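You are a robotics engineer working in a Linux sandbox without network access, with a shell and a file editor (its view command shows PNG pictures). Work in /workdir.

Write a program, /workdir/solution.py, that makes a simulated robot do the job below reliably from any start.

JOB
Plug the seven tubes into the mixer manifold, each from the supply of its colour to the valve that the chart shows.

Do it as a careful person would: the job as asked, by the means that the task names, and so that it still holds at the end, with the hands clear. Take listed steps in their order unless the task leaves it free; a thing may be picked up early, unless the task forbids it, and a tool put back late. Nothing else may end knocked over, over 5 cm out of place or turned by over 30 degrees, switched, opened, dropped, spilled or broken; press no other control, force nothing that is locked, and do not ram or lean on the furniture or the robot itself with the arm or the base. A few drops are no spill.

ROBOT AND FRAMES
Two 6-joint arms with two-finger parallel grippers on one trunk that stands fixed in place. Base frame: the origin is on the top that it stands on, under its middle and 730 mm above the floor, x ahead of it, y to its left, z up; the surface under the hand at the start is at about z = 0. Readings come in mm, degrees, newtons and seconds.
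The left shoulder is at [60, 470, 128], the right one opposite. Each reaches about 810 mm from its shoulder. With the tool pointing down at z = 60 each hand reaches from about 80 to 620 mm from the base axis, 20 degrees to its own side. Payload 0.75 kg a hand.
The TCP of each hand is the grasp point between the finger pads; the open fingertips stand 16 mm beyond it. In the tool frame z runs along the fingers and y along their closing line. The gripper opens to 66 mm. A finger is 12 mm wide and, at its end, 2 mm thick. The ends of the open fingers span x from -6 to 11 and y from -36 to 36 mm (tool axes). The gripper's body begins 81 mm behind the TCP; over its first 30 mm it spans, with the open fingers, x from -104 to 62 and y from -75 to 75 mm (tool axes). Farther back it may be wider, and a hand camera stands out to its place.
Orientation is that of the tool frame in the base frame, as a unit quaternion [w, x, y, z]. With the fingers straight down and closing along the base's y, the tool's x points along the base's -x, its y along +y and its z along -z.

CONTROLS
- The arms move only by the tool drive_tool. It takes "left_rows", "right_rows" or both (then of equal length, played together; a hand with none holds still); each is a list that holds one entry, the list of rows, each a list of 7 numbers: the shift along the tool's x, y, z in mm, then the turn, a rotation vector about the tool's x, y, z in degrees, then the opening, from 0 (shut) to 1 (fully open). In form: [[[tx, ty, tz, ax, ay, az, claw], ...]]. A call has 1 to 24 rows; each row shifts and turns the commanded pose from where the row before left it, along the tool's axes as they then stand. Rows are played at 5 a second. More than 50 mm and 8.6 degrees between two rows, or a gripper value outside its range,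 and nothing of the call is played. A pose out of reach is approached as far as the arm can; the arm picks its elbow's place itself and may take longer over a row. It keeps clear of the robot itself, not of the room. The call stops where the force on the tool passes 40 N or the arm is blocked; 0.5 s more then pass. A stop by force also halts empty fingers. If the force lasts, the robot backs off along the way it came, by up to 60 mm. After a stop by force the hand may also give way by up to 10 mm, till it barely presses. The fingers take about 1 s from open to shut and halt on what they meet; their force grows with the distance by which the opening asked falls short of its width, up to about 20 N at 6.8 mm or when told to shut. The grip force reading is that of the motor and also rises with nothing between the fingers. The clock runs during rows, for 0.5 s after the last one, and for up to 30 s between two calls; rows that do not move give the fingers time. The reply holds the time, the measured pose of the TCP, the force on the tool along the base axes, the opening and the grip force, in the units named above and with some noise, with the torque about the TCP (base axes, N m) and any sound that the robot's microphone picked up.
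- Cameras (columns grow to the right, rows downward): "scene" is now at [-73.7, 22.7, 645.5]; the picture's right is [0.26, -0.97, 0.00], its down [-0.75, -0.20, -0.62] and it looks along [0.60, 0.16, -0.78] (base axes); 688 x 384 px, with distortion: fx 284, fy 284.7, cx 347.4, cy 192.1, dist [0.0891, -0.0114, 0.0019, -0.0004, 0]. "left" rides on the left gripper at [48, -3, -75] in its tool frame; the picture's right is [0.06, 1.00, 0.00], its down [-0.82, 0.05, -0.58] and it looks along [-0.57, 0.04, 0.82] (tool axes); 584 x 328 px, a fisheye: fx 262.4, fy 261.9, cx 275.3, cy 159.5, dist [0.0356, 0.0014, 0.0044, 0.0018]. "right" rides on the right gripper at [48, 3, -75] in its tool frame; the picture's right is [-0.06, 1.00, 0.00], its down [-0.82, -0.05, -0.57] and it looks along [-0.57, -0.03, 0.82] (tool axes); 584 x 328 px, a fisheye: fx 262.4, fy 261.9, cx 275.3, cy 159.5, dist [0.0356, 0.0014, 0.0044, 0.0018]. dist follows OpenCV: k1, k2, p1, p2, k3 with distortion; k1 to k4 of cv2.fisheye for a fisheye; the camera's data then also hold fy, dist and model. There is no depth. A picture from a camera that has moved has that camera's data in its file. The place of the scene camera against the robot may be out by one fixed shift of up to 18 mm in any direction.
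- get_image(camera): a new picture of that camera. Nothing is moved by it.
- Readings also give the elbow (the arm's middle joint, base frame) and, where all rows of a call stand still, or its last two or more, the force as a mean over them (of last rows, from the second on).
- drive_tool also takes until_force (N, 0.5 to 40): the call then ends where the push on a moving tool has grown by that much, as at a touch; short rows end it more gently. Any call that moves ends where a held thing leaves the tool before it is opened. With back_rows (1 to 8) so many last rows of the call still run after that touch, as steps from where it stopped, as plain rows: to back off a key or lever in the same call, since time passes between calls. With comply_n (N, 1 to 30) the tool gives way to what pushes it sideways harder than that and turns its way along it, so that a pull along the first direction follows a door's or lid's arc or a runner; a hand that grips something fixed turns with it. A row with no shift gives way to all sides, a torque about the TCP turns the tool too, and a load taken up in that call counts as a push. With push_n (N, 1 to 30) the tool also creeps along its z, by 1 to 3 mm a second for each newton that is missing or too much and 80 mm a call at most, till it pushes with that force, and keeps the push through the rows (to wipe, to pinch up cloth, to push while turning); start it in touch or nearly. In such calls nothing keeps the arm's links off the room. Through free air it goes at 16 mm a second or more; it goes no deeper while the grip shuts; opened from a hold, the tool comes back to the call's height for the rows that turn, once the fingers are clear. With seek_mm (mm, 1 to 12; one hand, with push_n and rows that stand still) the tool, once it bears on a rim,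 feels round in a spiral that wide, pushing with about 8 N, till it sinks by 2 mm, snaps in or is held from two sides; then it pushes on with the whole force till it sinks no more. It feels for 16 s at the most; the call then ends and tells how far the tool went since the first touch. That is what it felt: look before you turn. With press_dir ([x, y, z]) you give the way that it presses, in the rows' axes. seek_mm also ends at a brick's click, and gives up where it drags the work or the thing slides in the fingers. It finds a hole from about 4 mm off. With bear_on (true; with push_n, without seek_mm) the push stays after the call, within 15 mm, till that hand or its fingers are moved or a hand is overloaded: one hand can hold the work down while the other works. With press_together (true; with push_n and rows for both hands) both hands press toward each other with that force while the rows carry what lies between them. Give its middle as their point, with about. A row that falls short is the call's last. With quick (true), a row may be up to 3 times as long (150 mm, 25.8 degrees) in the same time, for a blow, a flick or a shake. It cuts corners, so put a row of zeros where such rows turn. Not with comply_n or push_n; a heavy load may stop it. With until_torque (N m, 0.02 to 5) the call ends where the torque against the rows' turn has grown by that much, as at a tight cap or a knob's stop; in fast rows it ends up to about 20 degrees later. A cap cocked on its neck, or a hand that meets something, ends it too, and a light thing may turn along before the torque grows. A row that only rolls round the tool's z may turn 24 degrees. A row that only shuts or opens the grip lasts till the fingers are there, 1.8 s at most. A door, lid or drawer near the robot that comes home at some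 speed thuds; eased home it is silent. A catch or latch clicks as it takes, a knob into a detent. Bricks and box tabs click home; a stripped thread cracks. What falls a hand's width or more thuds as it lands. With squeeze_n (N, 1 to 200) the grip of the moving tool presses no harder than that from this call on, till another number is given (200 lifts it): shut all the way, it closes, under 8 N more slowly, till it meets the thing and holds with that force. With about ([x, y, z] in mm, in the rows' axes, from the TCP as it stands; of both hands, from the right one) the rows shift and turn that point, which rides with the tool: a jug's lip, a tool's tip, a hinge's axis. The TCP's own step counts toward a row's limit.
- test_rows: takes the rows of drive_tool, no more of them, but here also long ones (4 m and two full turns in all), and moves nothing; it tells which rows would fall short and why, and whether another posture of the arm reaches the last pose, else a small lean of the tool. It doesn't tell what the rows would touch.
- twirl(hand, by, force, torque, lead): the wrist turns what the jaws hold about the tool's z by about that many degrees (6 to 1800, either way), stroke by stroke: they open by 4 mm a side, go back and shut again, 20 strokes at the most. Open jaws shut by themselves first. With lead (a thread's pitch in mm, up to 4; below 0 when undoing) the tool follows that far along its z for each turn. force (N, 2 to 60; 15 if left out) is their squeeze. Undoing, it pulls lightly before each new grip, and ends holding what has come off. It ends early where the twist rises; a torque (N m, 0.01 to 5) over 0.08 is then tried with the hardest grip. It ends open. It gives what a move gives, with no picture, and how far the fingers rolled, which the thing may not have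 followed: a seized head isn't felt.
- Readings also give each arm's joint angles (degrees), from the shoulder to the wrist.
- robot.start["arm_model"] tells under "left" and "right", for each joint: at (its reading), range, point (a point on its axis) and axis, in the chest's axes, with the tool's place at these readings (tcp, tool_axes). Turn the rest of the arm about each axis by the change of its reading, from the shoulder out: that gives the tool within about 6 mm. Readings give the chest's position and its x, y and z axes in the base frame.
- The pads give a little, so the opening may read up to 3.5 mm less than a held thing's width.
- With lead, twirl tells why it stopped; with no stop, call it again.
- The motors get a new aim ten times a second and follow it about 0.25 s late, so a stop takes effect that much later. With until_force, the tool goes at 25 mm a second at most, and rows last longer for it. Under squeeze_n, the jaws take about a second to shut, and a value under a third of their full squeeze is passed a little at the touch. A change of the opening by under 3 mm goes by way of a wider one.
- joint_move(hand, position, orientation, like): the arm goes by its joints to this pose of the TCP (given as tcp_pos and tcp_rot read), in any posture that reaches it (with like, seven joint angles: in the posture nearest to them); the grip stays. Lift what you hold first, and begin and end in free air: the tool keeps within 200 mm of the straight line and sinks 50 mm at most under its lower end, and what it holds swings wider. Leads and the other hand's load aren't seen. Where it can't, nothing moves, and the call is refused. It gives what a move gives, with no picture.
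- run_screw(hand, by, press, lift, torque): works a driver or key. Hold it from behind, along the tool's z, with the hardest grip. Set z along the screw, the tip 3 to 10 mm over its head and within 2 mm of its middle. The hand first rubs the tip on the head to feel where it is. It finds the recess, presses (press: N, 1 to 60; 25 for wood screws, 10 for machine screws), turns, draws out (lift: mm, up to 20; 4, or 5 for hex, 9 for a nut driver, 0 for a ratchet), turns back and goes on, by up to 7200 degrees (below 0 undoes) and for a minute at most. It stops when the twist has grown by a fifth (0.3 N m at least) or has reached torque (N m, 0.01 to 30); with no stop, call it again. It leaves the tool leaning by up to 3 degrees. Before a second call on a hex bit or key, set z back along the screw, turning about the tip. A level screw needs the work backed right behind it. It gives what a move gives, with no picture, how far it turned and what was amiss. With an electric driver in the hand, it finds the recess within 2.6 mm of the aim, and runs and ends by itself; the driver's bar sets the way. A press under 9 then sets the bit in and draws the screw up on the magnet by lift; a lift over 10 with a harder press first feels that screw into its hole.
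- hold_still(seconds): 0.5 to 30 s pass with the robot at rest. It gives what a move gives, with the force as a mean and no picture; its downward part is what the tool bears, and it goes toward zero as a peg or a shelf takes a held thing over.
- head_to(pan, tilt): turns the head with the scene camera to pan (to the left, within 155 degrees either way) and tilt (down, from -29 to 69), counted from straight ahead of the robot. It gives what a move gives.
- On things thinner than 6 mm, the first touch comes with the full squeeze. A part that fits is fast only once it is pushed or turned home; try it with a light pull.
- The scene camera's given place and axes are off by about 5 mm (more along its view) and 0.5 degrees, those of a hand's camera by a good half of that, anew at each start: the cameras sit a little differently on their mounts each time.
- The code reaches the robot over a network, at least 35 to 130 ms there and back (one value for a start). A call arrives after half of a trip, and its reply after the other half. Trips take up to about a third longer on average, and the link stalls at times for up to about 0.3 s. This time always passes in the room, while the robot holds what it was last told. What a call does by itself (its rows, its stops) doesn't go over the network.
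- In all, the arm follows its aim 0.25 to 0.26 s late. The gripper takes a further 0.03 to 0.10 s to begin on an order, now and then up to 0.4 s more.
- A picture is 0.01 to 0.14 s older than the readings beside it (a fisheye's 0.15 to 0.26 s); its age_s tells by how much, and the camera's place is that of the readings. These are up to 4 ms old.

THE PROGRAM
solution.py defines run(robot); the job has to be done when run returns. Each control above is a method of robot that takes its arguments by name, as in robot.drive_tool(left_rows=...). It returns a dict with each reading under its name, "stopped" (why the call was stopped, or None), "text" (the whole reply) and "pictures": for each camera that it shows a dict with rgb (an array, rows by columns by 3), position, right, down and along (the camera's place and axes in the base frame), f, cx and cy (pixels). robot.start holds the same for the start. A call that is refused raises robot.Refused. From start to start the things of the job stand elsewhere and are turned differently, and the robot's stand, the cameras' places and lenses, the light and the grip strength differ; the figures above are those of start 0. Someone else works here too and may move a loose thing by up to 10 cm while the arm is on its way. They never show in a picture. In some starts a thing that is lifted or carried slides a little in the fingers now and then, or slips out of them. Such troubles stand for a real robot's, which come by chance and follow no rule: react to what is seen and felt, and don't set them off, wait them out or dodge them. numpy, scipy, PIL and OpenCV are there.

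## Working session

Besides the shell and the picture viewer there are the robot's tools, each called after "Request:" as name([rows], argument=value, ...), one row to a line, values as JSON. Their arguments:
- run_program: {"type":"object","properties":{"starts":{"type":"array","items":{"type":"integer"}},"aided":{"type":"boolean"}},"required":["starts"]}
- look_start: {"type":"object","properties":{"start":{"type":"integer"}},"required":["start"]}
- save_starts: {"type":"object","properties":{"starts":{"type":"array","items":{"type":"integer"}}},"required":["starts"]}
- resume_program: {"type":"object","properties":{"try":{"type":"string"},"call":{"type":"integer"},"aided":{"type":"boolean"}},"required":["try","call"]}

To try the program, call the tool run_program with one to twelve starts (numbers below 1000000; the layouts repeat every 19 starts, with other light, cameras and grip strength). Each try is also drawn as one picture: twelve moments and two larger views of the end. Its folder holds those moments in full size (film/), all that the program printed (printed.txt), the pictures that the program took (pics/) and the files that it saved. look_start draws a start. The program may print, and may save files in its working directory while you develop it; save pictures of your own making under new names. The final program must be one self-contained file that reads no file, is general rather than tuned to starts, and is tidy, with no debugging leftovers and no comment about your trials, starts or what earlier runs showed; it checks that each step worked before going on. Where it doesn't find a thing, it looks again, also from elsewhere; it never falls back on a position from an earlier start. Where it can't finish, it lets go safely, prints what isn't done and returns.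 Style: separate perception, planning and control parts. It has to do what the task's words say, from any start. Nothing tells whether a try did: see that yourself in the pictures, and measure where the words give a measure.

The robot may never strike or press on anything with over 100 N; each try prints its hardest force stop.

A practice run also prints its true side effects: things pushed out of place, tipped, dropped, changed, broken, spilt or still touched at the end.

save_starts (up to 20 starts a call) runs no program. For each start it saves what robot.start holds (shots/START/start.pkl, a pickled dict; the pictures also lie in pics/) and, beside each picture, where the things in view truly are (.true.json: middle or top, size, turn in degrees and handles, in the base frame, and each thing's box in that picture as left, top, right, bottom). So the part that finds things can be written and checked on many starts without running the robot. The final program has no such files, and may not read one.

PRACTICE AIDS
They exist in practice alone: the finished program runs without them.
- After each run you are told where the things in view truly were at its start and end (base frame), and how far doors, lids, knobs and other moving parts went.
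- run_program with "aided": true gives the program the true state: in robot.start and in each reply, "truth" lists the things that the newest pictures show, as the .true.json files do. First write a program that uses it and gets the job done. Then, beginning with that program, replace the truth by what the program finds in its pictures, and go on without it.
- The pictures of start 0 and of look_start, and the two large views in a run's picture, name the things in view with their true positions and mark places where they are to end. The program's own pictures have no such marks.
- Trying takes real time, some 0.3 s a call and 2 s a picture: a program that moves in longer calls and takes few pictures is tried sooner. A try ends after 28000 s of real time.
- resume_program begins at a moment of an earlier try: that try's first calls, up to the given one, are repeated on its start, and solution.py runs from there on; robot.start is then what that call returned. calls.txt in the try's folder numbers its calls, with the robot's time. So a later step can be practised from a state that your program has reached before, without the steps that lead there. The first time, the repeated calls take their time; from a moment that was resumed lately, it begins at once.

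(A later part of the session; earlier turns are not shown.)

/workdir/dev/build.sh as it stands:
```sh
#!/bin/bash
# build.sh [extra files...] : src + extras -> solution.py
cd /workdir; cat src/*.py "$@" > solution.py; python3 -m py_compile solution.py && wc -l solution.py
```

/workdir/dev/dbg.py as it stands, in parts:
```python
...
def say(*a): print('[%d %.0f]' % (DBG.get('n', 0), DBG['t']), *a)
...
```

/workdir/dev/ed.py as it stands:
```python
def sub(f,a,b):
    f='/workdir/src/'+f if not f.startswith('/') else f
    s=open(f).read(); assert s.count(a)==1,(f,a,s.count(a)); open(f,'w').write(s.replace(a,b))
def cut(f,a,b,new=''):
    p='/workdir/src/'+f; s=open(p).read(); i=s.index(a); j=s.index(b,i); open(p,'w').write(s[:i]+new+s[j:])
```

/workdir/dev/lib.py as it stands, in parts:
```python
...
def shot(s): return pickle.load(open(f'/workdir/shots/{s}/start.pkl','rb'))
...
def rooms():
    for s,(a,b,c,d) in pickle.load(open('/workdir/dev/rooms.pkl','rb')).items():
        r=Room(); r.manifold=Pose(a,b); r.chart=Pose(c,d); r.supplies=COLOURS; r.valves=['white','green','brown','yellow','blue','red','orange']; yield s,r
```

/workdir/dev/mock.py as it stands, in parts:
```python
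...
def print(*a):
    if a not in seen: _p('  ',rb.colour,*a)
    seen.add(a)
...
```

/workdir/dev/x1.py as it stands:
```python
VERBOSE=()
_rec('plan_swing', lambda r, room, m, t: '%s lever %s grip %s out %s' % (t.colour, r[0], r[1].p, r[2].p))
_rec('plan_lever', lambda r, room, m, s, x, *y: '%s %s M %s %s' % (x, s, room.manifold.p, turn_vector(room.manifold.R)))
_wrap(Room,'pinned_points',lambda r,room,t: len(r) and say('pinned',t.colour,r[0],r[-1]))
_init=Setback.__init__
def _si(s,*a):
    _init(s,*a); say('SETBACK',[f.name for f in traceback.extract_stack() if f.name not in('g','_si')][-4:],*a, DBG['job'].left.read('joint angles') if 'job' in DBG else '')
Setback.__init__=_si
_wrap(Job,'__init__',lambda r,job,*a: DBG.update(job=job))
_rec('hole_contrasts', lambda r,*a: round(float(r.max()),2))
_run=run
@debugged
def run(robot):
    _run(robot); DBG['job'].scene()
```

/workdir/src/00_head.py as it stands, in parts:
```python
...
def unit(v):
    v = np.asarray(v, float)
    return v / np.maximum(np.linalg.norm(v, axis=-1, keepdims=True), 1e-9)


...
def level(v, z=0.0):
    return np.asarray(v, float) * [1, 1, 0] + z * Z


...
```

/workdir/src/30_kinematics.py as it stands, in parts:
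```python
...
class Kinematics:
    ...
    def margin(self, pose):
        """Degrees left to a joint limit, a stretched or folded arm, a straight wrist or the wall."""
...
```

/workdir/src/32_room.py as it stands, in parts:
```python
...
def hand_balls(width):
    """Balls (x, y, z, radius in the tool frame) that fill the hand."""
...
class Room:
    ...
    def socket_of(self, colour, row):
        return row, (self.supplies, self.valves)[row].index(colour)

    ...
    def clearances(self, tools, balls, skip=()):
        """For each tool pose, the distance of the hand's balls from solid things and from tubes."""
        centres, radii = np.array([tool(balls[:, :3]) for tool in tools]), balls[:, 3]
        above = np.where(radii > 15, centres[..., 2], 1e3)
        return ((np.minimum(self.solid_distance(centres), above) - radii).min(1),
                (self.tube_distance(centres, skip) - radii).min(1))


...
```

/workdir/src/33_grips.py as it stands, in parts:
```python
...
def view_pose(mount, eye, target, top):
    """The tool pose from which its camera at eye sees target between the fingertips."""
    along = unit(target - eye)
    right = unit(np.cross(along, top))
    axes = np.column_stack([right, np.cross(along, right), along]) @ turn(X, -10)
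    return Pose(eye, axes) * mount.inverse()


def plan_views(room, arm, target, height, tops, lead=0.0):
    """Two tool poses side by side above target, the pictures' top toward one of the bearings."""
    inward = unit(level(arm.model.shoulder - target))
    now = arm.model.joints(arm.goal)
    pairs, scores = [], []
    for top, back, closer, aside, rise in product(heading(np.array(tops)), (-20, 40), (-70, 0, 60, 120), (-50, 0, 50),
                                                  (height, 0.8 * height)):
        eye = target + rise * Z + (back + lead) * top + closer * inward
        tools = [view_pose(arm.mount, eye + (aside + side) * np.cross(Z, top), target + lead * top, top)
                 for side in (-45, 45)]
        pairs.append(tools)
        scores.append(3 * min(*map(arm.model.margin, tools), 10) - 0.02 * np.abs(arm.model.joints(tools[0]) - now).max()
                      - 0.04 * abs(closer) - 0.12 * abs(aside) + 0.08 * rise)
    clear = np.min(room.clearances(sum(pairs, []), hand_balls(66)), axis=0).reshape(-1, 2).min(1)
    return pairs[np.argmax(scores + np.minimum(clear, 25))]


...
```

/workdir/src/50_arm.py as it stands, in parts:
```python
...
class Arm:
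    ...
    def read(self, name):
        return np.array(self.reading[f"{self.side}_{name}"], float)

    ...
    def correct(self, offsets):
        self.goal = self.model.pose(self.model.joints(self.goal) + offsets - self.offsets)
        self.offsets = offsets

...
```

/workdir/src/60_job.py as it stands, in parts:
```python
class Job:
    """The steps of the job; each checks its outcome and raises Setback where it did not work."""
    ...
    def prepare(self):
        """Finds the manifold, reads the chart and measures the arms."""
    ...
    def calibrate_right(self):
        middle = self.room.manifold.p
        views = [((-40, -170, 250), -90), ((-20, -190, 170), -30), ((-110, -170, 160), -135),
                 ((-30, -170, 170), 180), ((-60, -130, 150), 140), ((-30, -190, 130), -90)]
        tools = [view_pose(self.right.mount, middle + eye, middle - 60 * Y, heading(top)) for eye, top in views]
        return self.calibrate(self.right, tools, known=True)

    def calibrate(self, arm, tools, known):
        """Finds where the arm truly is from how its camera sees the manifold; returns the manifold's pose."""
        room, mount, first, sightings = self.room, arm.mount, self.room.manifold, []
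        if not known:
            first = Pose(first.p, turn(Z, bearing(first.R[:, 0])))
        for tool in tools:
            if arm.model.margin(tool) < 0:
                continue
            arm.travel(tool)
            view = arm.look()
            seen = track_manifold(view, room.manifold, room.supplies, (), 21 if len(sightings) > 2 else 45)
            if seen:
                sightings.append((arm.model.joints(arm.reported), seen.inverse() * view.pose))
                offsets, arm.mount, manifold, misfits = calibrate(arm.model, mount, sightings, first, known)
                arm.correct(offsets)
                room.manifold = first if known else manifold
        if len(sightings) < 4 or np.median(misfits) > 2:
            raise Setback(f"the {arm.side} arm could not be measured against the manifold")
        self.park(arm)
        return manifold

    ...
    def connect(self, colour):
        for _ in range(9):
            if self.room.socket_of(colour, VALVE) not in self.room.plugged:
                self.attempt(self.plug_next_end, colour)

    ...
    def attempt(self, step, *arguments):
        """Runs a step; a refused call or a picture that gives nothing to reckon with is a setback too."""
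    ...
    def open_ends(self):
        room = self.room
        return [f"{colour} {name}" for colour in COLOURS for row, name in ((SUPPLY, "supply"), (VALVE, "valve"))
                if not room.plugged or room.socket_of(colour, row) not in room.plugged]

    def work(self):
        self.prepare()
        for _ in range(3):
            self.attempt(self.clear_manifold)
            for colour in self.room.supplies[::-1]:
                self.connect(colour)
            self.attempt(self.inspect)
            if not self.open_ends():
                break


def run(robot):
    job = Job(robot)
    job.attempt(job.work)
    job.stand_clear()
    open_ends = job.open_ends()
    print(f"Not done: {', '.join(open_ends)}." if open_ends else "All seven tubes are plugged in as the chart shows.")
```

```bash
cd /workdir && cat > /tmp/e1.py <<'EOF'
exec(open('dev/ed.py').read())
sub('33_grips.py','''def plan_views(room''','''def view_in_reach(arm, eye, target, top):
    """The tool pose for a view, with the eye brought as far toward the shoulder as the arm needs."""
    inward = unit(level(arm.model.shoulder - eye))
    tools = [view_pose(arm.mount, eye + closer * inward, target, top) for closer in range(0, 141, 20)]
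    return max(tools, key=lambda tool: min(arm.model.margin(tool), 12))


def plan_views(room''')
sub('60_job.py','''view_pose(self.right.mount, middle + eye,''','''view_in_reach(self.right, middle + eye,''')
sub('60_job.py','''        if len(sightings) < 4 or np.median(misfits) > 2:
''','''        if len(sightings) < 4 or np.median(misfits) > 2:
            arm.mount = mount
            arm.correct(np.zeros(6))
''')
sub('60_job.py','''        self.prepare()
        for _ in range(3):
            self.attempt(self.clear_manifold)
            for colour in self.room.supplies[::-1]:
                self.connect(colour)
            self.attempt(self.inspect)
            if not self.open_ends():
                break
''','''        """One round through the job; a later round does what is still open."""
        if self.room.home is None:
            self.prepare()
        self.attempt(self.clear_manifold)
        for colour in self.room.supplies[::-1]:
            self.connect(colour)
        self.attempt(self.inspect)
''')
sub('60_job.py','''    job.attempt(job.work)
''','''    for _ in range(3):
        if job.open_ends():
            job.attempt(job.work)
''')
EOF
python3 /tmp/e1.py && bash dev/build.sh && cat dev/lib.py | head -40 && cat > dev/t79.py <<'EOF'
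exec(open('dev/lib.py').read())
class Rb: start=shot(0); Refused=KeyError; get_image=lambda s,camera: s.start
for s,room in rooms():
    if s>=19: continue
    J=Job(Rb()); vars(J.room).update(vars(room))
    J.calibrate=lambda arm,tools,known: ([round(arm.model.margin(t)) for t in tools],[tuple(((t*arm.mount).p-J.room.manifold.p).round().astype(int).tolist()) for t in tools],round(J.room.clearances(tools,hand_balls(66))[0].min()))
    print(s,room.manifold.p[:2].round(),*J.calibrate_right())
EOF
python3 dev/t79.py
```

```text
1938 solution.py
import glob,pickle,sys,os,json
for _f in sorted(glob.glob('/workdir/src/*.py')): exec(compile(open(_f).read(),_f,'exec'))
sys.path.append('/workdir/dev')
from mont import mont
np.set_printoptions(precision=2,suppress=True,linewidth=200)
def shot(s): return pickle.load(open(f'/workdir/shots/{s}/start.pkl','rb'))
def up(rgb,k): return cv2.resize(np.ascontiguousarray(rgb[:,:,::-1]),None,fx=k,fy=k,interpolation=cv2.INTER_CUBIC)
def dots(im,uv,k,col=(255,0,255),r=1,off=(0,0)):
    for u in uv.reshape(-1,2):
        if np.all(np.abs(u)<5000): cv2.circle(im,tuple(int(v) for v in np.round((u-off+.5)*k-.5)),r,col,-1)
def rays(v,uv):
    uv=np.asarray(uv,float).reshape(-1,1,2); K=np.array([[v.focal[0],0,v.centre[0]],[0,v.focal[1],v.centre[1]],[0,0,1]])
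    n=(cv2.fisheye.undistortPoints(uv,K,v.dist[:4]) if v.fisheye else cv2.undistortPoints(uv,K,v.dist)).reshape(-1,2)
    return unit(np.c_[n,np.ones(len(n))])@v.pose.R.T
def tcp(r,side='left'): return Pose(np.array(r[side+'_tcp_pos'],float),Rotation.from_quat(np.roll(r[side+'_tcp_rot'],-1)).as_matrix())
def calviews(s):
    """calibrated views of run 010"""
    K,x,N=pickle.load(open('/workdir/dev/sol.pkl','rb'))[s]; M=pickle.load(open('/workdir/dev/cal.pkl','rb'))[s][0]
    Mt=Pose(M.p+[x[0],x[1],x[15]],turn_by([x[16],x[17],x[2]])@M.R)
    L=pickle.load(open(f'/workdir/runs/010_start{s}/log.pkl','rb')); V=[]
    for tag,r,p in L[1:]:
        v=View(p['pictures']['left']); T=K.pose(K.joints(tcp(r))+x[3:9]); v.pose=T*Pose(x[9:12],turn_by(x[12:15]))*N; v.hide_fingers(T,66); v.truth=p.get('truth'); V.append(v)
    sc=View(L[0][2]['pictures']['scene']); F=find_manifold(sc); sc.pose.p+=Mt.p-F.p; sc.truth=L[0][2].get('truth')
    return Mt,sc,V
class Log:
    def __init__(s,run):
        s.dir=sorted(glob.glob(f'/workdir/runs/{run}'))[-1]; s.d=pickle.load(open(s.dir+'/log.pkl','rb')); s.name=os.path.basename(s.dir)
    def view(s,i):
        d=s.d['views'][i]; v=View.__new__(View); v.rgb=cv2.imdecode(d['png'],1); v.pose=Pose(*d['pose']); v.id=i
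        for k in('focal','centre','dist','fisheye','truth','n','where','width'): setattr(v,k,d[k])
        v.clear=np.pad(np.ones(np.array(v.rgb.shape[:2])-4,np.float32),2)
        if d['tool']: v.tool=Pose(*d['tool']); v.hide_fingers(v.tool,d['width'])
        return v
    def un(s,x):
        if isinstance(x,tuple):
            if x[0]=='view':
                v=s.view(x[1]); v.pose=Pose(x[2],x[3]); return v.riding(v.pose) if x[4] else v
            if x[0]=='room':
                r=Room(); vars(r).update(s.un(x[1])); return r
            return Pose(*x[1:]) if x[0]=='pose' else Tube(*x[1:])
0 [396. 173.] [20, 33, 28, 28, 32, 31] [(-72, -221, 250), (-20, -190, 170), (-110, -170, 160), (-41, -187, 170), (-60, -130, 150), (-30, -190, 130)] 43
1 [351. 178.] [27, 33, 34, 26, 34, 35] [(-68, -223, 250), (-20, -190, 170), (-110, -170, 160), (-30, -170, 170), (-60, -130, 150), (-30, -190, 130)] 43
2 [395. 190.] [26, 35, 20, 22, 29, 24] [(-81, -239, 250), (-20, -190, 170), (-110, -170, 160), (-41, -187, 170), (-60, -130, 150), (-30, -190, 130)] 43
4 [370. 188.] [18, 34, 27, 15, 33, 31] [(-69, -223, 250), (-20, -190, 170), (-110, -170, 160), (-30, -170, 170), (-60, -130, 150), (-30, -190, 130)] 43
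5 [276. 175.] [27, 34, 42, 39, 26, 42] [(-54, -208, 250), (-20, -190, 170), (-110, -170, 160), (-30, -170, 170), (-60, -130, 150), (-30, -190, 130)] 43
6 [430. 190.] [17, 35, 27, 24, 22, 12] [(-85, -236, 250), (-20, -190, 170), (-119, -188, 160), (-53, -203, 170), (-60, -130, 150), (-30, -190, 130)] 43
7 [381. 199.] [25, 36, 19, 23, 29, 24] [(-79, -240, 250), (-20, -190, 170), (-110, -170, 160), (-40, -187, 170), (-60, -130, 150), (-30, -190, 130)] 43
8 [340. 198.] [19, 35, 27, 22, 34, 32] [(-66, -224, 250), (-20, -190, 170), (-110, -170, 160), (-30, -170, 170), (-60, -130, 150), (-30, -190, 130)] 43
9 [337. 195.] [22, 35, 29, 24, 34, 33] [(-66, -224, 250), (-20, -190, 170), (-110, -170, 160), (-30, -170, 170), (-60, -130, 150), (-30, -190, 130)] 43
10 [390. 187.] [13, 34, 23, 25, 30, 27] [(-71, -222, 250), (-20, -190, 170), (-110, -170, 160), (-40, -187, 170), (-60, -130, 150), (-30, -190, 130)] 43
11 [365. 190.] [18, 34, 26, 15, 33, 31] [(-69, -223, 250), (-20, -190, 170), (-110, -170, 160), (-30, -170, 170), (-60, -130, 150), (-30, -190, 130)] 43
13 [372. 199.] [26, 36, 20, 26, 30, 26] [(-78, -240, 250), (-20, -190, 170), (-110, -170, 160), (-40, -187, 170), (-60, -130, 150), (-30, -190, 130)] 43
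14 [341. 186.] [25, 34, 32, 26, 33, 34] [(-67, -224, 250), (-20, -190, 170), (-110, -170, 160), (-30, -170, 170), (-60, -130, 150), (-30, -190, 130)] 43
15 [387. 197.] [24, 36, 18, 22, 29, 23] [(-80, -239, 250), (-20, -190, 170), (-110, -170, 160), (-40, -187, 170), (-60, -130, 150), (-30, -190, 130)] 43
17 [429. 180.] [23, 35, 17, 29, 26, 19] [(-85, -236, 250), (-20, -190, 170), (-110, -170, 160), (-53, -203, 170), (-60, -130, 150), (-30, -190, 130)] 43
18 [374. 185.] [19, 34, 27, 15, 33, 31] [(-70, -222, 250), (-20, -190, 170), (-110, -170, 160), (-30, -170, 170), (-60, -130, 150), (-30, -190, 130)] 43
```

```bash
cd /workdir && cat > dev/x8.py <<'EOF'
_tm=track_manifold
_N=[0]
def track_manifold(*a):
    _N[0]+=1
    if FAIL and _N[0] in FAIL: say('INJECTED miss'); return None
    return _tm(*a)
def _connect(self,colour):
    self.room.plugged.update({self.room.socket_of(colour,r):colour for r in (0,1)})
Job.connect=_connect
Job.inspect=lambda self: None
_run2=_run
@debugged
def run(robot):
    global FAIL
    k=int(abs(robot.start['left_tcp_pos'][0])*10)%4
    FAIL={0:(1,2,3,4),1:(8,9,10)}.get(k,())
    say('FAIL',FAIL)
    _run2(robot)
EOF
bash dev/build.sh dev/dbg.py dev/x1.py dev/x8.py; python3 -c "
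print([(s,s%19) for s in (6,17,215,226,233,245,249,255,268,280,290,304)])"; grep -n "cal" dev/dbg.py | head
```

```text
2045 solution.py
[(6, 6), (17, 17), (215, 6), (226, 17), (233, 5), (245, 17), (249, 2), (255, 8), (268, 2), (280, 14), (290, 5), (304, 0)]
6:DBG = dict(views=[], moves=[], calls=[], truth=[], t=0)
26:    DBG['views'].append(dict(png=cv2.imencode('.png', v.rgb)[1], pose=(v.pose.p, v.pose.R), focal=v.focal, centre=v.centre, dist=v.dist, fisheye=v.fisheye,
35:    return None if callable(x) or isinstance(x, Kinematics) else x
43:        DBG['calls'].append((name, DBG['n'], _plain(a), _plain(r)))
63:_wrap(globals(), 'calibrate', lambda r, m, mt, s, *a: len(s) > 4 and say('cal', r[0], r[1].p, r[2].p, r[3]))
```

Request:
run_program(starts=[6,17,215,226,233,234,249,255,235,280,243,304], aided=true)

```text
start 6: the program ran to its end; ended at 69 s after 38 calls; force stops 0; side effects: none; picture: runs/057_start6/film.png
truly, at the start (base frame, mm): brown tube middle [385.0, 415.0, 5.0]; brown plug middle [263.0, 415.0, 7.0], turned 90.0 degrees; brown plug middle [507.0, 415.0, 7.0], turned 90.0 degrees; white tube middle [422.0, -111.0, 5.0]; white plug middle [301.0, -96.0, 7.0], turned 83.0 degrees; white plug middle [543.0, -127.0, 7.0], turned 83.0 degrees; yellow tube middle [307.0, 477.0, 5.0]; yellow plug middle [191.0, 438.0, 7.0], turned 108.0 degrees; yellow plug middle [423.0, 514.0, 7.0], turned 108.0 degrees; green tube middle [358.0, -5.0, 5.0]; green plug middle [236.0, -7.0, 7.0], turned 91.0 degrees; green plug middle [480.0, -3.0, 7.0], turned 91.0 degrees; orange tube middle [388.0, 354.0, 5.0]; orange plug middle [266.0, 348.0, 7.0], turned 92.0 degrees; orange plug middle [510.0, 359.0, 7.0], turned 92.0 degrees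; blue tube middle [463.0, -74.0, 5.0]
truly, at the end (base frame, mm): brown tube middle [385.0, 415.0, 5.0]; brown plug middle [263.0, 415.0, 7.0], turned 90.0 degrees; brown plug middle [507.0, 415.0, 7.0], turned 90.0 degrees; white tube middle [422.0, -111.0, 5.0]; white plug middle [301.0, -96.0, 7.0], turned 83.0 degrees; white plug middle [543.0, -127.0, 7.0], turned 83.0 degrees; yellow tube middle [307.0, 477.0, 5.0]; yellow plug middle [191.0, 438.0, 7.0], turned 108.0 degrees; yellow plug middle [423.0, 514.0, 7.0], turned 108.0 degrees; green tube middle [358.0, -5.0, 5.0]; green plug middle [236.0, -7.0, 7.0], turned 91.0 degrees; green plug middle [480.0, -3.0, 7.0], turned 91.0 degrees; orange tube middle [388.0, 354.0, 5.0]; orange plug middle [266.0, 348.0, 7.0], turned 92.0 degrees; orange plug middle [510.0, 359.0, 7.0], turned 92.0 degrees; blue tube middle [463.0, -74.0, 5.0]

start 17: the program ran to its end; ended at 135 s after 71 calls; force stops 0; side effects: none; picture: runs/057_start17/film.png
truly, at the start (base frame, mm): brown tube middle [525.0, 453.0, 7.0]; brown plug middle [407.0, 484.0, 8.0], turned 74.0 degrees; brown plug middle [644.0, 426.0, 7.0], turned 78.0 degrees; white tube middle [335.0, -122.0, 5.0]; white plug middle [218.0, -158.0, 7.0], turned 107.0 degrees; white plug middle [451.0, -86.0, 7.0], turned 107.0 degrees; yellow tube middle [299.0, 489.0, 5.0]; yellow plug middle [179.0, 468.0, 7.0], turned 100.0 degrees; yellow plug middle [420.0, 510.0, 7.0], turned 99.0 degrees; green tube middle [313.0, -11.0, 5.0]; green plug middle [191.0, -15.0, 7.0], turned 92.0 degrees; green plug middle [435.0, -7.0, 7.0], turned 92.0 degrees; orange tube middle [550.0, 445.0, 12.0]; orange plug middle [464.0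, 358.0, 8.0], turned -135.0 degrees; orange plug middle [642.0, 523.0, 8.0], turned 40.0 degrees; blue tube middle [467.0, -63.0, 5.0]
truly, at the end (base frame, mm): brown tube middle [525.0, 453.0, 7.0]; brown plug middle [407.0, 484.0, 8.0], turned 74.0 degrees; brown plug middle [644.0, 426.0, 7.0], turned 78.0 degrees; white tube middle [335.0, -122.0, 5.0]; white plug middle [218.0, -158.0, 7.0], turned 107.0 degrees; white plug middle [451.0, -86.0, 7.0], turned 107.0 degrees; yellow tube middle [299.0, 489.0, 5.0]; yellow plug middle [179.0, 468.0, 7.0], turned 100.0 degrees; yellow plug middle [420.0, 510.0, 7.0], turned 99.0 degrees; green tube middle [313.0, -11.0, 5.0]; green plug middle [191.0, -15.0, 7.0], turned 92.0 degrees; green plug middle [435.0, -7.0, 7.0], turned 92.0 degrees; orange tube middle [550.0, 445.0, 12.0]; orange plug middle [464.0, 358.0, 8.0], turned -135.0 degrees; orange plug middle [642.0, 523.0, 8.0], turned 40.0 degrees; blue tube middle [467.0, -63.0, 5.0]

start 215: the program ran to its end; ended at 72 s after 38 calls; force stops 0; side effects: none; picture: runs/057_start215/film.png
truly, at the start (base frame, mm): brown tube middle [385.0, 415.0, 5.0]; brown plug middle [263.0, 415.0, 7.0], turned 90.0 degrees; brown plug middle [507.0, 415.0, 7.0], turned 90.0 degrees; white tube middle [422.0, -111.0, 5.0]; white plug middle [301.0, -95.0, 7.0], turned 83.0 degrees; white plug middle [543.0, -127.0, 7.0], turned 83.0 degrees; yellow tube middle [307.0, 477.0, 5.0]; yellow plug middle [191.0, 438.0, 7.0], turned 108.0 degrees; yellow plug middle [423.0, 515.0, 7.0], turned 108.0 degrees; green tube middle [358.0, -5.0, 5.0]; green plug middle [236.0, -7.0, 7.0], turned 91.0 degrees; green plug middle [480.0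, -3.0, 7.0], turned 91.0 degrees; orange tube middle [388.0, 354.0, 5.0]; orange plug middle [266.0, 349.0, 7.0], turned 92.0 degrees; orange plug middle [510.0, 359.0, 7.0], turned 92.0 degrees; blue tube middle [463.0, -74.0, 5.0]
truly, at the end (base frame, mm): brown tube middle [385.0, 415.0, 5.0]; brown plug middle [263.0, 415.0, 7.0], turned 90.0 degrees; brown plug middle [507.0, 415.0, 7.0], turned 90.0 degrees; white tube middle [422.0, -111.0, 5.0]; white plug middle [301.0, -95.0, 7.0], turned 83.0 degrees; white plug middle [543.0, -127.0, 7.0], turned 83.0 degrees; yellow tube middle [307.0, 477.0, 5.0]; yellow plug middle [191.0, 438.0, 7.0], turned 108.0 degrees; yellow plug middle [423.0, 515.0, 7.0], turned 108.0 degrees; green tube middle [358.0, -5.0, 5.0]; green plug middle [236.0, -7.0, 7.0], turned 91.0 degrees; green plug middle [480.0, -3.0, 7.0], turned 91.0 degrees; orange tube middle [388.0, 354.0, 5.0]; orange plug middle [266.0, 349.0, 7.0], turned 92.0 degrees; orange plug middle [510.0, 359.0, 7.0], turned 92.0 degrees; blue tube middle [463.0, -74.0, 5.0]

start 226: the program ran to its end; ended at 138 s after 71 calls; force stops 0; side effects: none; picture: runs/057_start226/film.png
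truly, at the start (base frame, mm): brown tube middle [525.0, 453.0, 7.0]; brown plug middle [407.0, 484.0, 8.0], turned 74.0 degrees; brown plug middle [644.0, 426.0, 7.0], turned 78.0 degrees; white tube middle [335.0, -122.0, 5.0]; white plug middle [218.0, -158.0, 7.0], turned 107.0 degrees; white plug middle [451.0, -86.0, 7.0], turned 107.0 degrees; yellow tube middle [299.0, 489.0, 5.0]; yellow plug middle [179.0, 468.0, 7.0], turned 100.0 degrees; yellow plug middle [420.0, 510.0, 7.0], turned 99.0 degrees; green tube middle [313.0, -11.0, 5.0]; green plug middle [191.0, -15.0, 7.0], turned 92.0 degrees; green plug middle [435.0, -7.0, 7.0], turned 92.0 degrees; orange tube middle [550.0, 445.0, 12.0]; orange plug middle [464.0, 358.0, 8.0], turned -135.0 degrees; orange plug middle [642.0, 523.0, 8.0], turned 40.0 degrees; blue tube middle [467.0, -63.0, 5.0]
truly, at the end (base frame, mm): brown tube middle [525.0, 453.0, 7.0]; brown plug middle [407.0, 484.0, 8.0], turned 74.0 degrees; brown plug middle [644.0, 426.0, 7.0], turned 78.0 degrees; white tube middle [335.0, -122.0, 5.0]; white plug middle [218.0, -158.0, 7.0], turned 107.0 degrees; white plug middle [451.0, -86.0, 7.0], turned 107.0 degrees; yellow tube middle [299.0, 489.0, 5.0]; yellow plug middle [179.0, 468.0, 7.0], turned 100.0 degrees; yellow plug middle [420.0, 510.0, 7.0], turned 99.0 degrees; green tube middle [313.0, -11.0, 5.0]; green plug middle [191.0, -15.0, 7.0], turned 92.0 degrees; green plug middle [435.0, -7.0, 7.0], turned 92.0 degrees; orange tube middle [550.0, 445.0, 12.0]; orange plug middle [464.0, 358.0, 8.0], turned -135.0 degrees; orange plug middle [642.0, 523.0, 8.0], turned 40.0 degrees; blue tube middle [467.0, -63.0, 5.0]

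start 233: the program ran to its end; ended at 72 s after 38 calls; force stops 0; side effects: none; picture: runs/057_start233/film.png
truly, at the start (base frame, mm): brown tube middle [194.0, 357.0, 6.0]; brown plug middle [82.0, 309.0, 7.0], turned 115.0 degrees; brown plug middle [310.0, 397.0, 7.0], turned 109.0 degrees; white tube middle [284.0, -105.0, 5.0]; white plug middle [162.0, -110.0, 7.0], turned 92.0 degrees; white plug middle [406.0, -101.0, 7.0], turned 92.0 degrees; yellow tube middle [322.0, 554.0, 5.0]; yellow plug middle [201.0, 569.0, 7.0], turned 83.0 degrees; yellow plug middle [443.0, 539.0, 7.0], turned 83.0 degrees; green tube middle [238.0, 20.0, 5.0]; green plug middle [116.0, 35.0, 7.0], turned 83.0 degrees; green plug middle [359.0, 6.0, 7.0], turned 83.0 degrees; orange tube middle [206.0, 354.0, 9.0]; orange plug middle [84.0, 346.0, 8.0], turned 95.0 degrees; orange plug middle [328.0, 357.0, 8.0], turned 90.0 degrees; blue tube middle [281.0, -41.0, 5.0]
truly, at the end (base frame, mm): brown tube middle [194.0, 357.0, 6.0]; brown plug middle [82.0, 309.0, 7.0], turned 115.0 degrees; brown plug middle [310.0, 397.0, 7.0], turned 109.0 degrees; white tube middle [284.0, -105.0, 5.0]; white plug middle [162.0, -110.0, 7.0], turned 92.0 degrees; white plug middle [406.0, -101.0, 7.0], turned 92.0 degrees; yellow tube middle [322.0, 554.0, 5.0]; yellow plug middle [201.0, 569.0, 7.0], turned 83.0 degrees; yellow plug middle [443.0, 539.0, 7.0], turned 83.0 degrees; green tube middle [238.0, 20.0, 5.0]; green plug middle [116.0, 35.0, 7.0], turned 83.0 degrees; green plug middle [359.0, 6.0, 7.0], turned 83.0 degrees; orange tube middle [206.0, 354.0, 9.0]; orange plug middle [84.0, 346.0, 8.0], turned 95.0 degrees; orange plug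 middle [328.0, 357.0, 8.0], turned 90.0 degrees; blue tube middle [281.0, -41.0, 5.0]

start 234: the program ran to its end; ended at 141 s after 71 calls; force stops 0; side effects: none; picture: runs/057_start234/film.png
truly, at the start (base frame, mm): brown tube middle [385.0, 415.0, 5.0]; brown plug middle [263.0, 415.0, 7.0], turned 90.0 degrees; brown plug middle [507.0, 415.0, 7.0], turned 90.0 degrees; white tube middle [422.0, -111.0, 5.0]; white plug middle [301.0, -95.0, 7.0], turned 83.0 degrees; white plug middle [543.0, -127.0, 7.0], turned 83.0 degrees; yellow tube middle [307.0, 477.0, 5.0]; yellow plug middle [191.0, 438.0, 7.0], turned 108.0 degrees; yellow plug middle [423.0, 515.0, 7.0], turned 108.0 degrees; green tube middle [358.0, -5.0, 5.0]; green plug middle [236.0, -7.0, 7.0], turned 91.0 degrees; green plug middle [480.0, -3.0, 7.0], turned 91.0 degrees; orange tube middle [388.0, 354.0, 5.0]; orange plug middle [266.0, 349.0, 7.0], turned 92.0 degrees; orange plug middle [510.0, 359.0, 7.0], turned 92.0 degrees; blue tube middle [463.0, -74.0, 5.0]
truly, at the end (base frame, mm): brown tube middle [385.0, 415.0, 5.0]; brown plug middle [263.0, 415.0, 7.0], turned 90.0 degrees; brown plug middle [507.0, 415.0, 7.0], turned 90.0 degrees; white tube middle [422.0, -111.0, 5.0]; white plug middle [301.0, -95.0, 7.0], turned 83.0 degrees; white plug middle [543.0, -127.0, 7.0], turned 83.0 degrees; yellow tube middle [307.0, 477.0, 5.0]; yellow plug middle [191.0, 438.0, 7.0], turned 108.0 degrees; yellow plug middle [423.0, 515.0, 7.0], turned 108.0 degrees; green tube middle [358.0, -5.0, 5.0]; green plug middle [236.0, -7.0, 7.0], turned 91.0 degrees; green plug middle [480.0, -3.0, 7.0], turned 91.0 degrees; orange tube middle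 [388.0, 354.0, 5.0]; orange plug middle [266.0, 349.0, 7.0], turned 92.0 degrees; orange plug middle [510.0, 359.0, 7.0], turned 92.0 degrees; blue tube middle [463.0, -74.0, 5.0]

start 249: the program ran to its end; ended at 172 s after 96 calls; force stops 0; side effects: none; picture: runs/057_start249/film.png
truly, at the start (base frame, mm): brown tube middle [285.0, 392.0, 24.0]; brown plug middle [223.0, 496.0, 8.0], turned -149.0 degrees; brown plug middle [345.0, 287.0, 42.0], turned -151.0 degrees; white tube middle [340.0, -124.0, 5.0]; white plug middle [221.0, -99.0, 7.0], turned 78.0 degrees; white plug middle [460.0, -149.0, 7.0], turned 78.0 degrees; yellow tube middle [305.0, 405.0, 11.0]; yellow plug middle [199.0, 345.0, 8.0], turned -61.0 degrees; yellow plug middle [410.0, 467.0, 7.0], turned -59.0 degrees; green tube middle [389.0, 1.0, 5.0]; green plug middle [267.0, 5.0, 7.0], turned 88.0 degrees; green plug middle [510.0, -3.0, 7.0], turned 88.0 degrees; orange tube middle [367.0, 387.0, 6.0]; orange plug middle [245.0, 392.0, 8.0], turned -4.0 degrees; orange plug middle [489.0, 375.0, 8.0], turned 174.0 degrees; blue tube middle [288.0, -24.0, 5.0]
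truly, at the end (base frame, mm): brown tube middle [351.0, 522.0, 8.0]; brown plug middle [471.0, 541.0, 8.0], turned 99.0 degrees; brown plug middle [230.0, 503.0, 8.0], turned 99.0 degrees; white tube middle [340.0, -124.0, 5.0]; white plug middle [221.0, -99.0, 7.0], turned 78.0 degrees; white plug middle [460.0, -149.0, 7.0], turned 78.0 degrees; yellow tube middle [305.0, 405.0, 11.0]; yellow plug middle [199.0, 346.0, 7.0], turned -62.0 degrees; yellow plug middle [410.0, 467.0, 7.0], turned -59.0 degrees; green tube middle [389.0, 1.0, 5.0]; green plug middle [267.0, 5.0, 7.0], turned 88.0 degrees; green plug middle [510.0, -3.0, 7.0], turned 88.0 degrees; orange tube middle [367.0, 387.0, 6.0]; orange plug middle [245.0, 392.0, 8.0], turned -2.0 degrees; orange plug middle [489.0, 375.0, 8.0], turned 173.0 degrees; blue tube middle [288.0, -24.0, 5.0]

start 255: the program ran to its end; ended at 253 s after 134 calls; force stops 0; side effects: none; picture: runs/057_start255/film.png
truly, at the start (base frame, mm): brown tube middle [220.0, 338.0, 6.0]; brown plug middle [109.0, 288.0, 7.0], turned 114.0 degrees; brown plug middle [331.0, 388.0, 8.0], turned 115.0 degrees; white tube middle [267.0, -118.0, 6.0]; white plug middle [160.0, -176.0, 7.0], turned 118.0 degrees; white plug middle [374.0, -58.0, 8.0], turned 120.0 degrees; yellow tube middle [409.0, 530.0, 5.0]; yellow plug middle [287.0, 522.0, 7.0], turned 94.0 degrees; yellow plug middle [531.0, 538.0, 7.0], turned 94.0 degrees; green tube middle [329.0, 115.0, 6.0]; green plug middle [207.0, 115.0, 21.0], turned 89.0 degrees; green plug middle [453.0, 115.0, 18.0], turned 94.0 degrees; orange tube middle [315.0, 374.0, 5.0]; orange plug middle [193.0, 379.0, 7.0], turned 88.0 degrees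; orange plug middle [437.0, 369.0, 7.0], turned 88.0 degrees; blue tube middle [331.0, -79.0, 5.0]
truly, at the end (base frame, mm): brown tube middle [220.0, 338.0, 6.0]; brown plug middle [109.0, 288.0, 7.0], turned 114.0 degrees; brown plug middle [331.0, 388.0, 8.0], turned 115.0 degrees; white tube middle [266.0, -117.0, 6.0]; white plug middle [160.0, -176.0, 7.0], turned 119.0 degrees; white plug middle [373.0, -58.0, 8.0], turned 119.0 degrees; yellow tube middle [409.0, 530.0, 5.0]; yellow plug middle [287.0, 522.0, 7.0], turned 94.0 degrees; yellow plug middle [531.0, 538.0, 7.0], turned 94.0 degrees; green tube middle [359.0, 9.0, 5.0]; green plug middle [247.0, -37.0, 13.0], turned 115.0 degrees; green plug middle [475.0, 48.0, 8.0], turned 106.0 degrees; orange tube middle [315.0, 374.0, 5.0]; orange plug middle [193.0, 379.0, 7.0], turned 88.0 degrees; orange plug middle [437.0, 369.0, 7.0], turned 88.0 degrees; blue tube middle [328.0, -80.0, 5.0]

start 235: the program ran to its end; ended at 75 s after 38 calls; force stops 0; side effects: none; picture: runs/057_start235/film.png
truly, at the start (base frame, mm): brown tube middle [308.0, 441.0, 11.0]; brown plug middle [200.0, 497.0, 11.0], turned 25.0 degrees; brown plug middle [419.0, 391.0, 9.0], turned 50.0 degrees; white tube middle [358.0, -98.0, 5.0]; white plug middle [236.0, -103.0, 7.0], turned 93.0 degrees; white plug middle [480.0, -92.0, 7.0], turned 93.0 degrees; yellow tube middle [313.0, 441.0, 6.0]; yellow plug middle [205.0, 384.0, 7.0], turned 119.0 degrees; yellow plug middle [420.0, 498.0, 7.0], turned 117.0 degrees; green tube middle [303.0, 39.0, 5.0]; green plug middle [193.0, 92.0, 7.0], turned 61.0 degrees; green plug middle [418.0, -2.0, 7.0], turned 74.0 degrees; orange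 tube middle [450.0, 389.0, 5.0]; orange plug middle [330.0, 367.0, 7.0], turned 99.0 degrees; orange plug middle [569.0, 414.0, 7.0], turned 102.0 degrees; blue tube middle [460.0, -73.0, 5.0]
truly, at the end (base frame, mm): brown tube middle [308.0, 441.0, 11.0]; brown plug middle [200.0, 497.0, 11.0], turned 25.0 degrees; brown plug middle [419.0, 391.0, 9.0], turned 50.0 degrees; white tube middle [358.0, -98.0, 5.0]; white plug middle [236.0, -103.0, 7.0], turned 93.0 degrees; white plug middle [480.0, -92.0, 7.0], turned 93.0 degrees; yellow tube middle [313.0, 441.0, 6.0]; yellow plug middle [205.0, 384.0, 7.0], turned 119.0 degrees; yellow plug middle [420.0, 498.0, 7.0], turned 117.0 degrees; green tube middle [303.0, 39.0, 5.0]; green plug middle [193.0, 92.0, 7.0], turned 61.0 degrees; green plug middle [418.0, -2.0, 7.0], turned 74.0 degrees; orange tube middle [450.0, 389.0, 5.0]; orange plug middle [330.0, 367.0, 7.0], turned 99.0 degrees; orange plug middle [569.0, 414.0, 7.0], turned 102.0 degrees; blue tube middle [460.0, -73.0, 5.0]

start 280: the program ran to its end; ended at 228 s after 137 calls; force stops 0; side effects: none; picture: runs/057_start280/film.png
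truly, at the start (base frame, mm): brown tube middle [288.0, 309.0, 30.0]; brown plug middle [224.0, 210.0, 11.0], turned 138.0 degrees; brown plug middle [355.0, 407.0, 11.0], turned 152.0 degrees; white tube middle [405.0, -131.0, 5.0]; white plug middle [284.0, -126.0, 7.0], turned 87.0 degrees; white plug middle [527.0, -137.0, 7.0], turned 87.0 degrees; yellow tube middle [307.0, 474.0, 5.0]; yellow plug middle [192.0, 433.0, 7.0], turned 110.0 degrees; yellow plug middle [422.0, 516.0, 7.0], turned 110.0 degrees; green tube middle [375.0, 18.0, 24.0]; green plug middle [266.0, 69.0, 43.0], turned 67.0 degrees; green plug middle [486.0, -30.0, 9.0], turned 69.0 degrees; orange tube middle [382.0, 397.0, 5.0]; orange plug middle [261.0, 406.0, 8.0], turned 84.0 degrees; orange plug middle [504.0, 390.0, 7.0], turned 88.0 degrees; blue tube middle [362.0, 10.0, 4.0]
truly, at the end (base frame, mm): brown tube middle [407.0, 484.0, 7.0]; brown plug middle [291.0, 445.0, 8.0], turned -70.0 degrees; brown plug middle [524.0, 519.0, 8.0], turned -75.0 degrees; white tube middle [405.0, -131.0, 5.0]; white plug middle [284.0, -126.0, 7.0], turned 87.0 degrees; white plug middle [527.0, -137.0, 7.0], turned 87.0 degrees; yellow tube middle [307.0, 474.0, 5.0]; yellow plug middle [192.0, 433.0, 7.0], turned 110.0 degrees; yellow plug middle [422.0, 516.0, 7.0], turned 110.0 degrees; green tube middle [351.0, -39.0, 8.0]; green plug middle [249.0, -106.0, 8.0], turned -57.0 degrees; green plug middle [454.0, 28.0, 8.0], turned -57.0 degrees; orange tube middle [382.0, 397.0, 6.0]; orange plug middle [261.0, 406.0, 8.0], turned 85.0 degrees; orange plug middle [504.0, 390.0, 7.0], turned 88.0 degrees; blue tube middle [365.0, 17.0, 6.0]

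start 243: the program ran to its end; ended at 71 s after 38 calls; force stops 0; side effects: none; picture: runs/057_start243/film.png
truly, at the start (base frame, mm): brown tube middle [500.0, 436.0, 5.0]; brown plug middle [386.0, 393.0, 7.0], turned 111.0 degrees; brown plug middle [615.0, 476.0, 7.0], turned 108.0 degrees; white tube middle [403.0, -92.0, 5.0]; white plug middle [281.0, -98.0, 7.0], turned 93.0 degrees; white plug middle [525.0, -86.0, 7.0], turned 93.0 degrees; yellow tube middle [309.0, 514.0, 5.0]; yellow plug middle [190.0, 542.0, 7.0], turned 77.0 degrees; yellow plug middle [427.0, 486.0, 7.0], turned 77.0 degrees; green tube middle [338.0, 21.0, 5.0]; green plug middle [216.0, 25.0, 7.0], turned 88.0 degrees; green plug middle [460.0, 18.0, 7.0], turned 88.0 degrees; orange tube middle [383.0, 352.0, 5.0]; orange plug middle [262.0, 362.0, 7.0], turned 85.0 degrees; orange plug middle [505.0, 342.0, 7.0], turned 85.0 degrees; blue tube middle [270.0, -48.0, 5.0]
truly, at the end (base frame, mm): brown tube middle [500.0, 436.0, 5.0]; brown plug middle [386.0, 393.0, 7.0], turned 111.0 degrees; brown plug middle [615.0, 476.0, 7.0], turned 108.0 degrees; white tube middle [403.0, -92.0, 5.0]; white plug middle [281.0, -98.0, 7.0], turned 93.0 degrees; white plug middle [525.0, -86.0, 7.0], turned 93.0 degrees; yellow tube middle [309.0, 514.0, 5.0]; yellow plug middle [190.0, 542.0, 7.0], turned 77.0 degrees; yellow plug middle [427.0, 486.0, 7.0], turned 77.0 degrees; green tube middle [338.0, 21.0, 5.0]; green plug middle [216.0, 25.0, 7.0], turned 88.0 degrees; green plug middle [460.0, 18.0, 7.0], turned 88.0 degrees; orange tube middle [383.0, 352.0, 5.0]; orange plug middle [262.0, 362.0, 7.0], turned 85.0 degrees; orange plug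 middle [505.0, 342.0, 7.0], turned 85.0 degrees; blue tube middle [270.0, -48.0, 5.0]

start 304: the program ran to its end; ended at 74 s after 38 calls; force stops 0; side effects: none; picture: runs/057_start304/film.png
truly, at the start (base frame, mm): brown tube middle [448.0, 405.0, 5.0]; brown plug middle [327.0, 399.0, 7.0], turned 94.0 degrees; brown plug middle [570.0, 409.0, 7.0], turned 91.0 degrees; white tube middle [261.0, -110.0, 5.0]; white plug middle [140.0, -128.0, 7.0], turned 98.0 degrees; white plug middle [382.0, -93.0, 7.0], turned 98.0 degrees; yellow tube middle [481.0, 481.0, 5.0]; yellow plug middle [359.0, 475.0, 7.0], turned 93.0 degrees; yellow plug middle [603.0, 487.0, 7.0], turned 93.0 degrees; green tube middle [349.0, -2.0, 5.0]; green plug middle [227.0, 1.0, 7.0], turned 89.0 degrees; green plug middle [471.0, -5.0, 7.0], turned 89.0 degrees; orange tube middle [366.0, 370.0, 5.0]; orange plug middle [244.0, 368.0, 7.0], turned 91.0 degrees; orange plug middle [488.0, 373.0, 7.0], turned 91.0 degrees; blue tube middle [369.0, -52.0, 5.0]
truly, at the end (base frame, mm): brown tube middle [448.0, 405.0, 5.0]; brown plug middle [327.0, 399.0, 7.0], turned 94.0 degrees; brown plug middle [570.0, 409.0, 7.0], turned 91.0 degrees; white tube middle [261.0, -110.0, 5.0]; white plug middle [140.0, -128.0, 7.0], turned 98.0 degrees; white plug middle [382.0, -93.0, 7.0], turned 98.0 degrees; yellow tube middle [481.0, 481.0, 5.0]; yellow plug middle [359.0, 475.0, 7.0], turned 93.0 degrees; yellow plug middle [603.0, 487.0, 7.0], turned 93.0 degrees; green tube middle [349.0, -2.0, 5.0]; green plug middle [227.0, 1.0, 7.0], turned 89.0 degrees; green plug middle [471.0, -5.0, 7.0], turned 89.0 degrees; orange tube middle [366.0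, 370.0, 5.0]; orange plug middle [244.0, 368.0, 7.0], turned 91.0 degrees; orange plug middle [488.0, 373.0, 7.0], turned 91.0 degrees; blue tube middle [369.0, -52.0, 5.0]
```

```bash
cd /workdir; for d in runs/057_start*; do echo "== $d"; grep -E "FAIL|etback|None" $d/printed.txt | cut -c1-150; grep " cal " $d/printed.txt | tail -1 | cut -c1-170; tail -3 $d/printed.txt | grep -E "All|Not"; done
```

```text
== runs/057_start17
[0 0] FAIL (8, 9, 10)
Setback: the right arm could not be measured against the manifold.
[69 130] cal [-0.1  0.  -0.1  1.4  0.3 -2.4] [ 45.1   3.3 -75.3] [409.  190.3  32.6] [0.8 0.5 0.8 0.4 0.4 0.8]
All seven tubes are plugged in as the chart shows.
== runs/057_start215
[0 0] FAIL ()
[36 66] cal [-0.1  0.  -0.2  0.7  0.1  1.3] [ 48.8   6.5 -76.5] [426.2 188.2  32.3] [1.1 0.6 0.4 1.  0.3 0.3]
All seven tubes are plugged in as the chart shows.
== runs/057_start226
[0 0] FAIL (8, 9, 10)
Setback: the right arm could not be measured against the manifold.
[69 133] cal [-0.2 -0.1 -0.   1.5  0.4 -2.6] [ 46.5   6.5 -73.9] [409.3 189.5  33.7] [0.5 0.5 0.5 0.5 0.8 0.2]
All seven tubes are plugged in as the chart shows.
== runs/057_start233
[0 0] FAIL ()
[36 66] cal [-1.   0.1 -0.   0.4  0.4  2.1] [ 46.6   2.3 -73.3] [275.1 176.5  31.9] [0.2 0.4 0.6 0.3 0.6 0.3]
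All seven tubes are plugged in as the chart shows.
== runs/057_start234
[0 0] FAIL (8, 9, 10)
Setback: the right arm could not be measured against the manifold.
[69 135] cal [-0.1 -0.  -0.1  0.6 -0.1  1.1] [ 49.6   4.  -75.6] [426.3 188.3  32. ] [0.4 0.4 0.4 0.3 0.4 0.2]
All seven tubes are plugged in as the chart shows.
== runs/057_start235
[0 0] FAIL ()
[36 69] cal [-0.5 -0.  -0.1 -0.7  0.7 -6. ] [ 44.7   3.8 -72.9] [379.  184.7  33.7] [0.3 0.3 0.4 0.3 0.3 0.4]
All seven tubes are plugged in as the chart shows.
== runs/057_start243
[0 0] FAIL ()
[36 65] cal [ 1.1 -0.1 -0.  -2.  -1.9  1.1] [ 48.    2.  -75.5] [383.6 188.6  33.4] [0.4 0.4 0.5 0.5 0.3 0.3]
All seven tubes are plugged in as the chart shows.
== runs/057_start249
[0 0] FAIL (8, 9, 10)
Setback: the right arm could not be measured against the manifold.
[69 126] cal [ 0.5  0.2  0.1 -2.4 -0.5  0.8] [ 48.    2.9 -75.8] [391.5 187.7  31.9] [0.7 0.2 0.4 0.8 0.7 0.5]
All seven tubes are plugged in as the chart shows.
== runs/057_start255
[0 0] FAIL (1, 2, 3, 4)
Setback: the left arm could not be measured against the manifold.
[56 101] cal [-0.9 -0.3 -0.4  0.9  0.7 -2.5] [ 47.6   1.6 -71.1] [338.9 190.2  34.9] [0.5 0.3 0.5 0.3 0.4 0.7]
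All seven tubes are plugged in as the chart shows.
== runs/057_start280
[0 0] FAIL ()
[36 66] cal [-0.6  0.2  0.1  0.9  0.2  1.6] [ 47.1   4.3 -74.5] [344.  183.1  33.1] [0.6 0.4 0.5 0.9 0.5 0.5]
All seven tubes are plugged in as the chart shows.
== runs/057_start304
[0 0] FAIL ()
[36 68] cal [ 0.1  0.2 -0.1 -1.2 -0.2  0.3] [ 45.1   3.4 -75.3] [406.8 172.3  32.8] [0.5 0.5 0.3 0.4 0.3 0.2]
All seven tubes are plugged in as the chart shows.
== runs/057_start6
[0 0] FAIL ()
[36 64] cal [-0.1 -0.1  0.2  0.7  0.1  1. ] [ 47.8   1.5 -76.3] [425.1 186.3  32.2] [0.5 0.4 0.5 0.4 0.4 0.4]
All seven tubes are plugged in as the chart shows.
```

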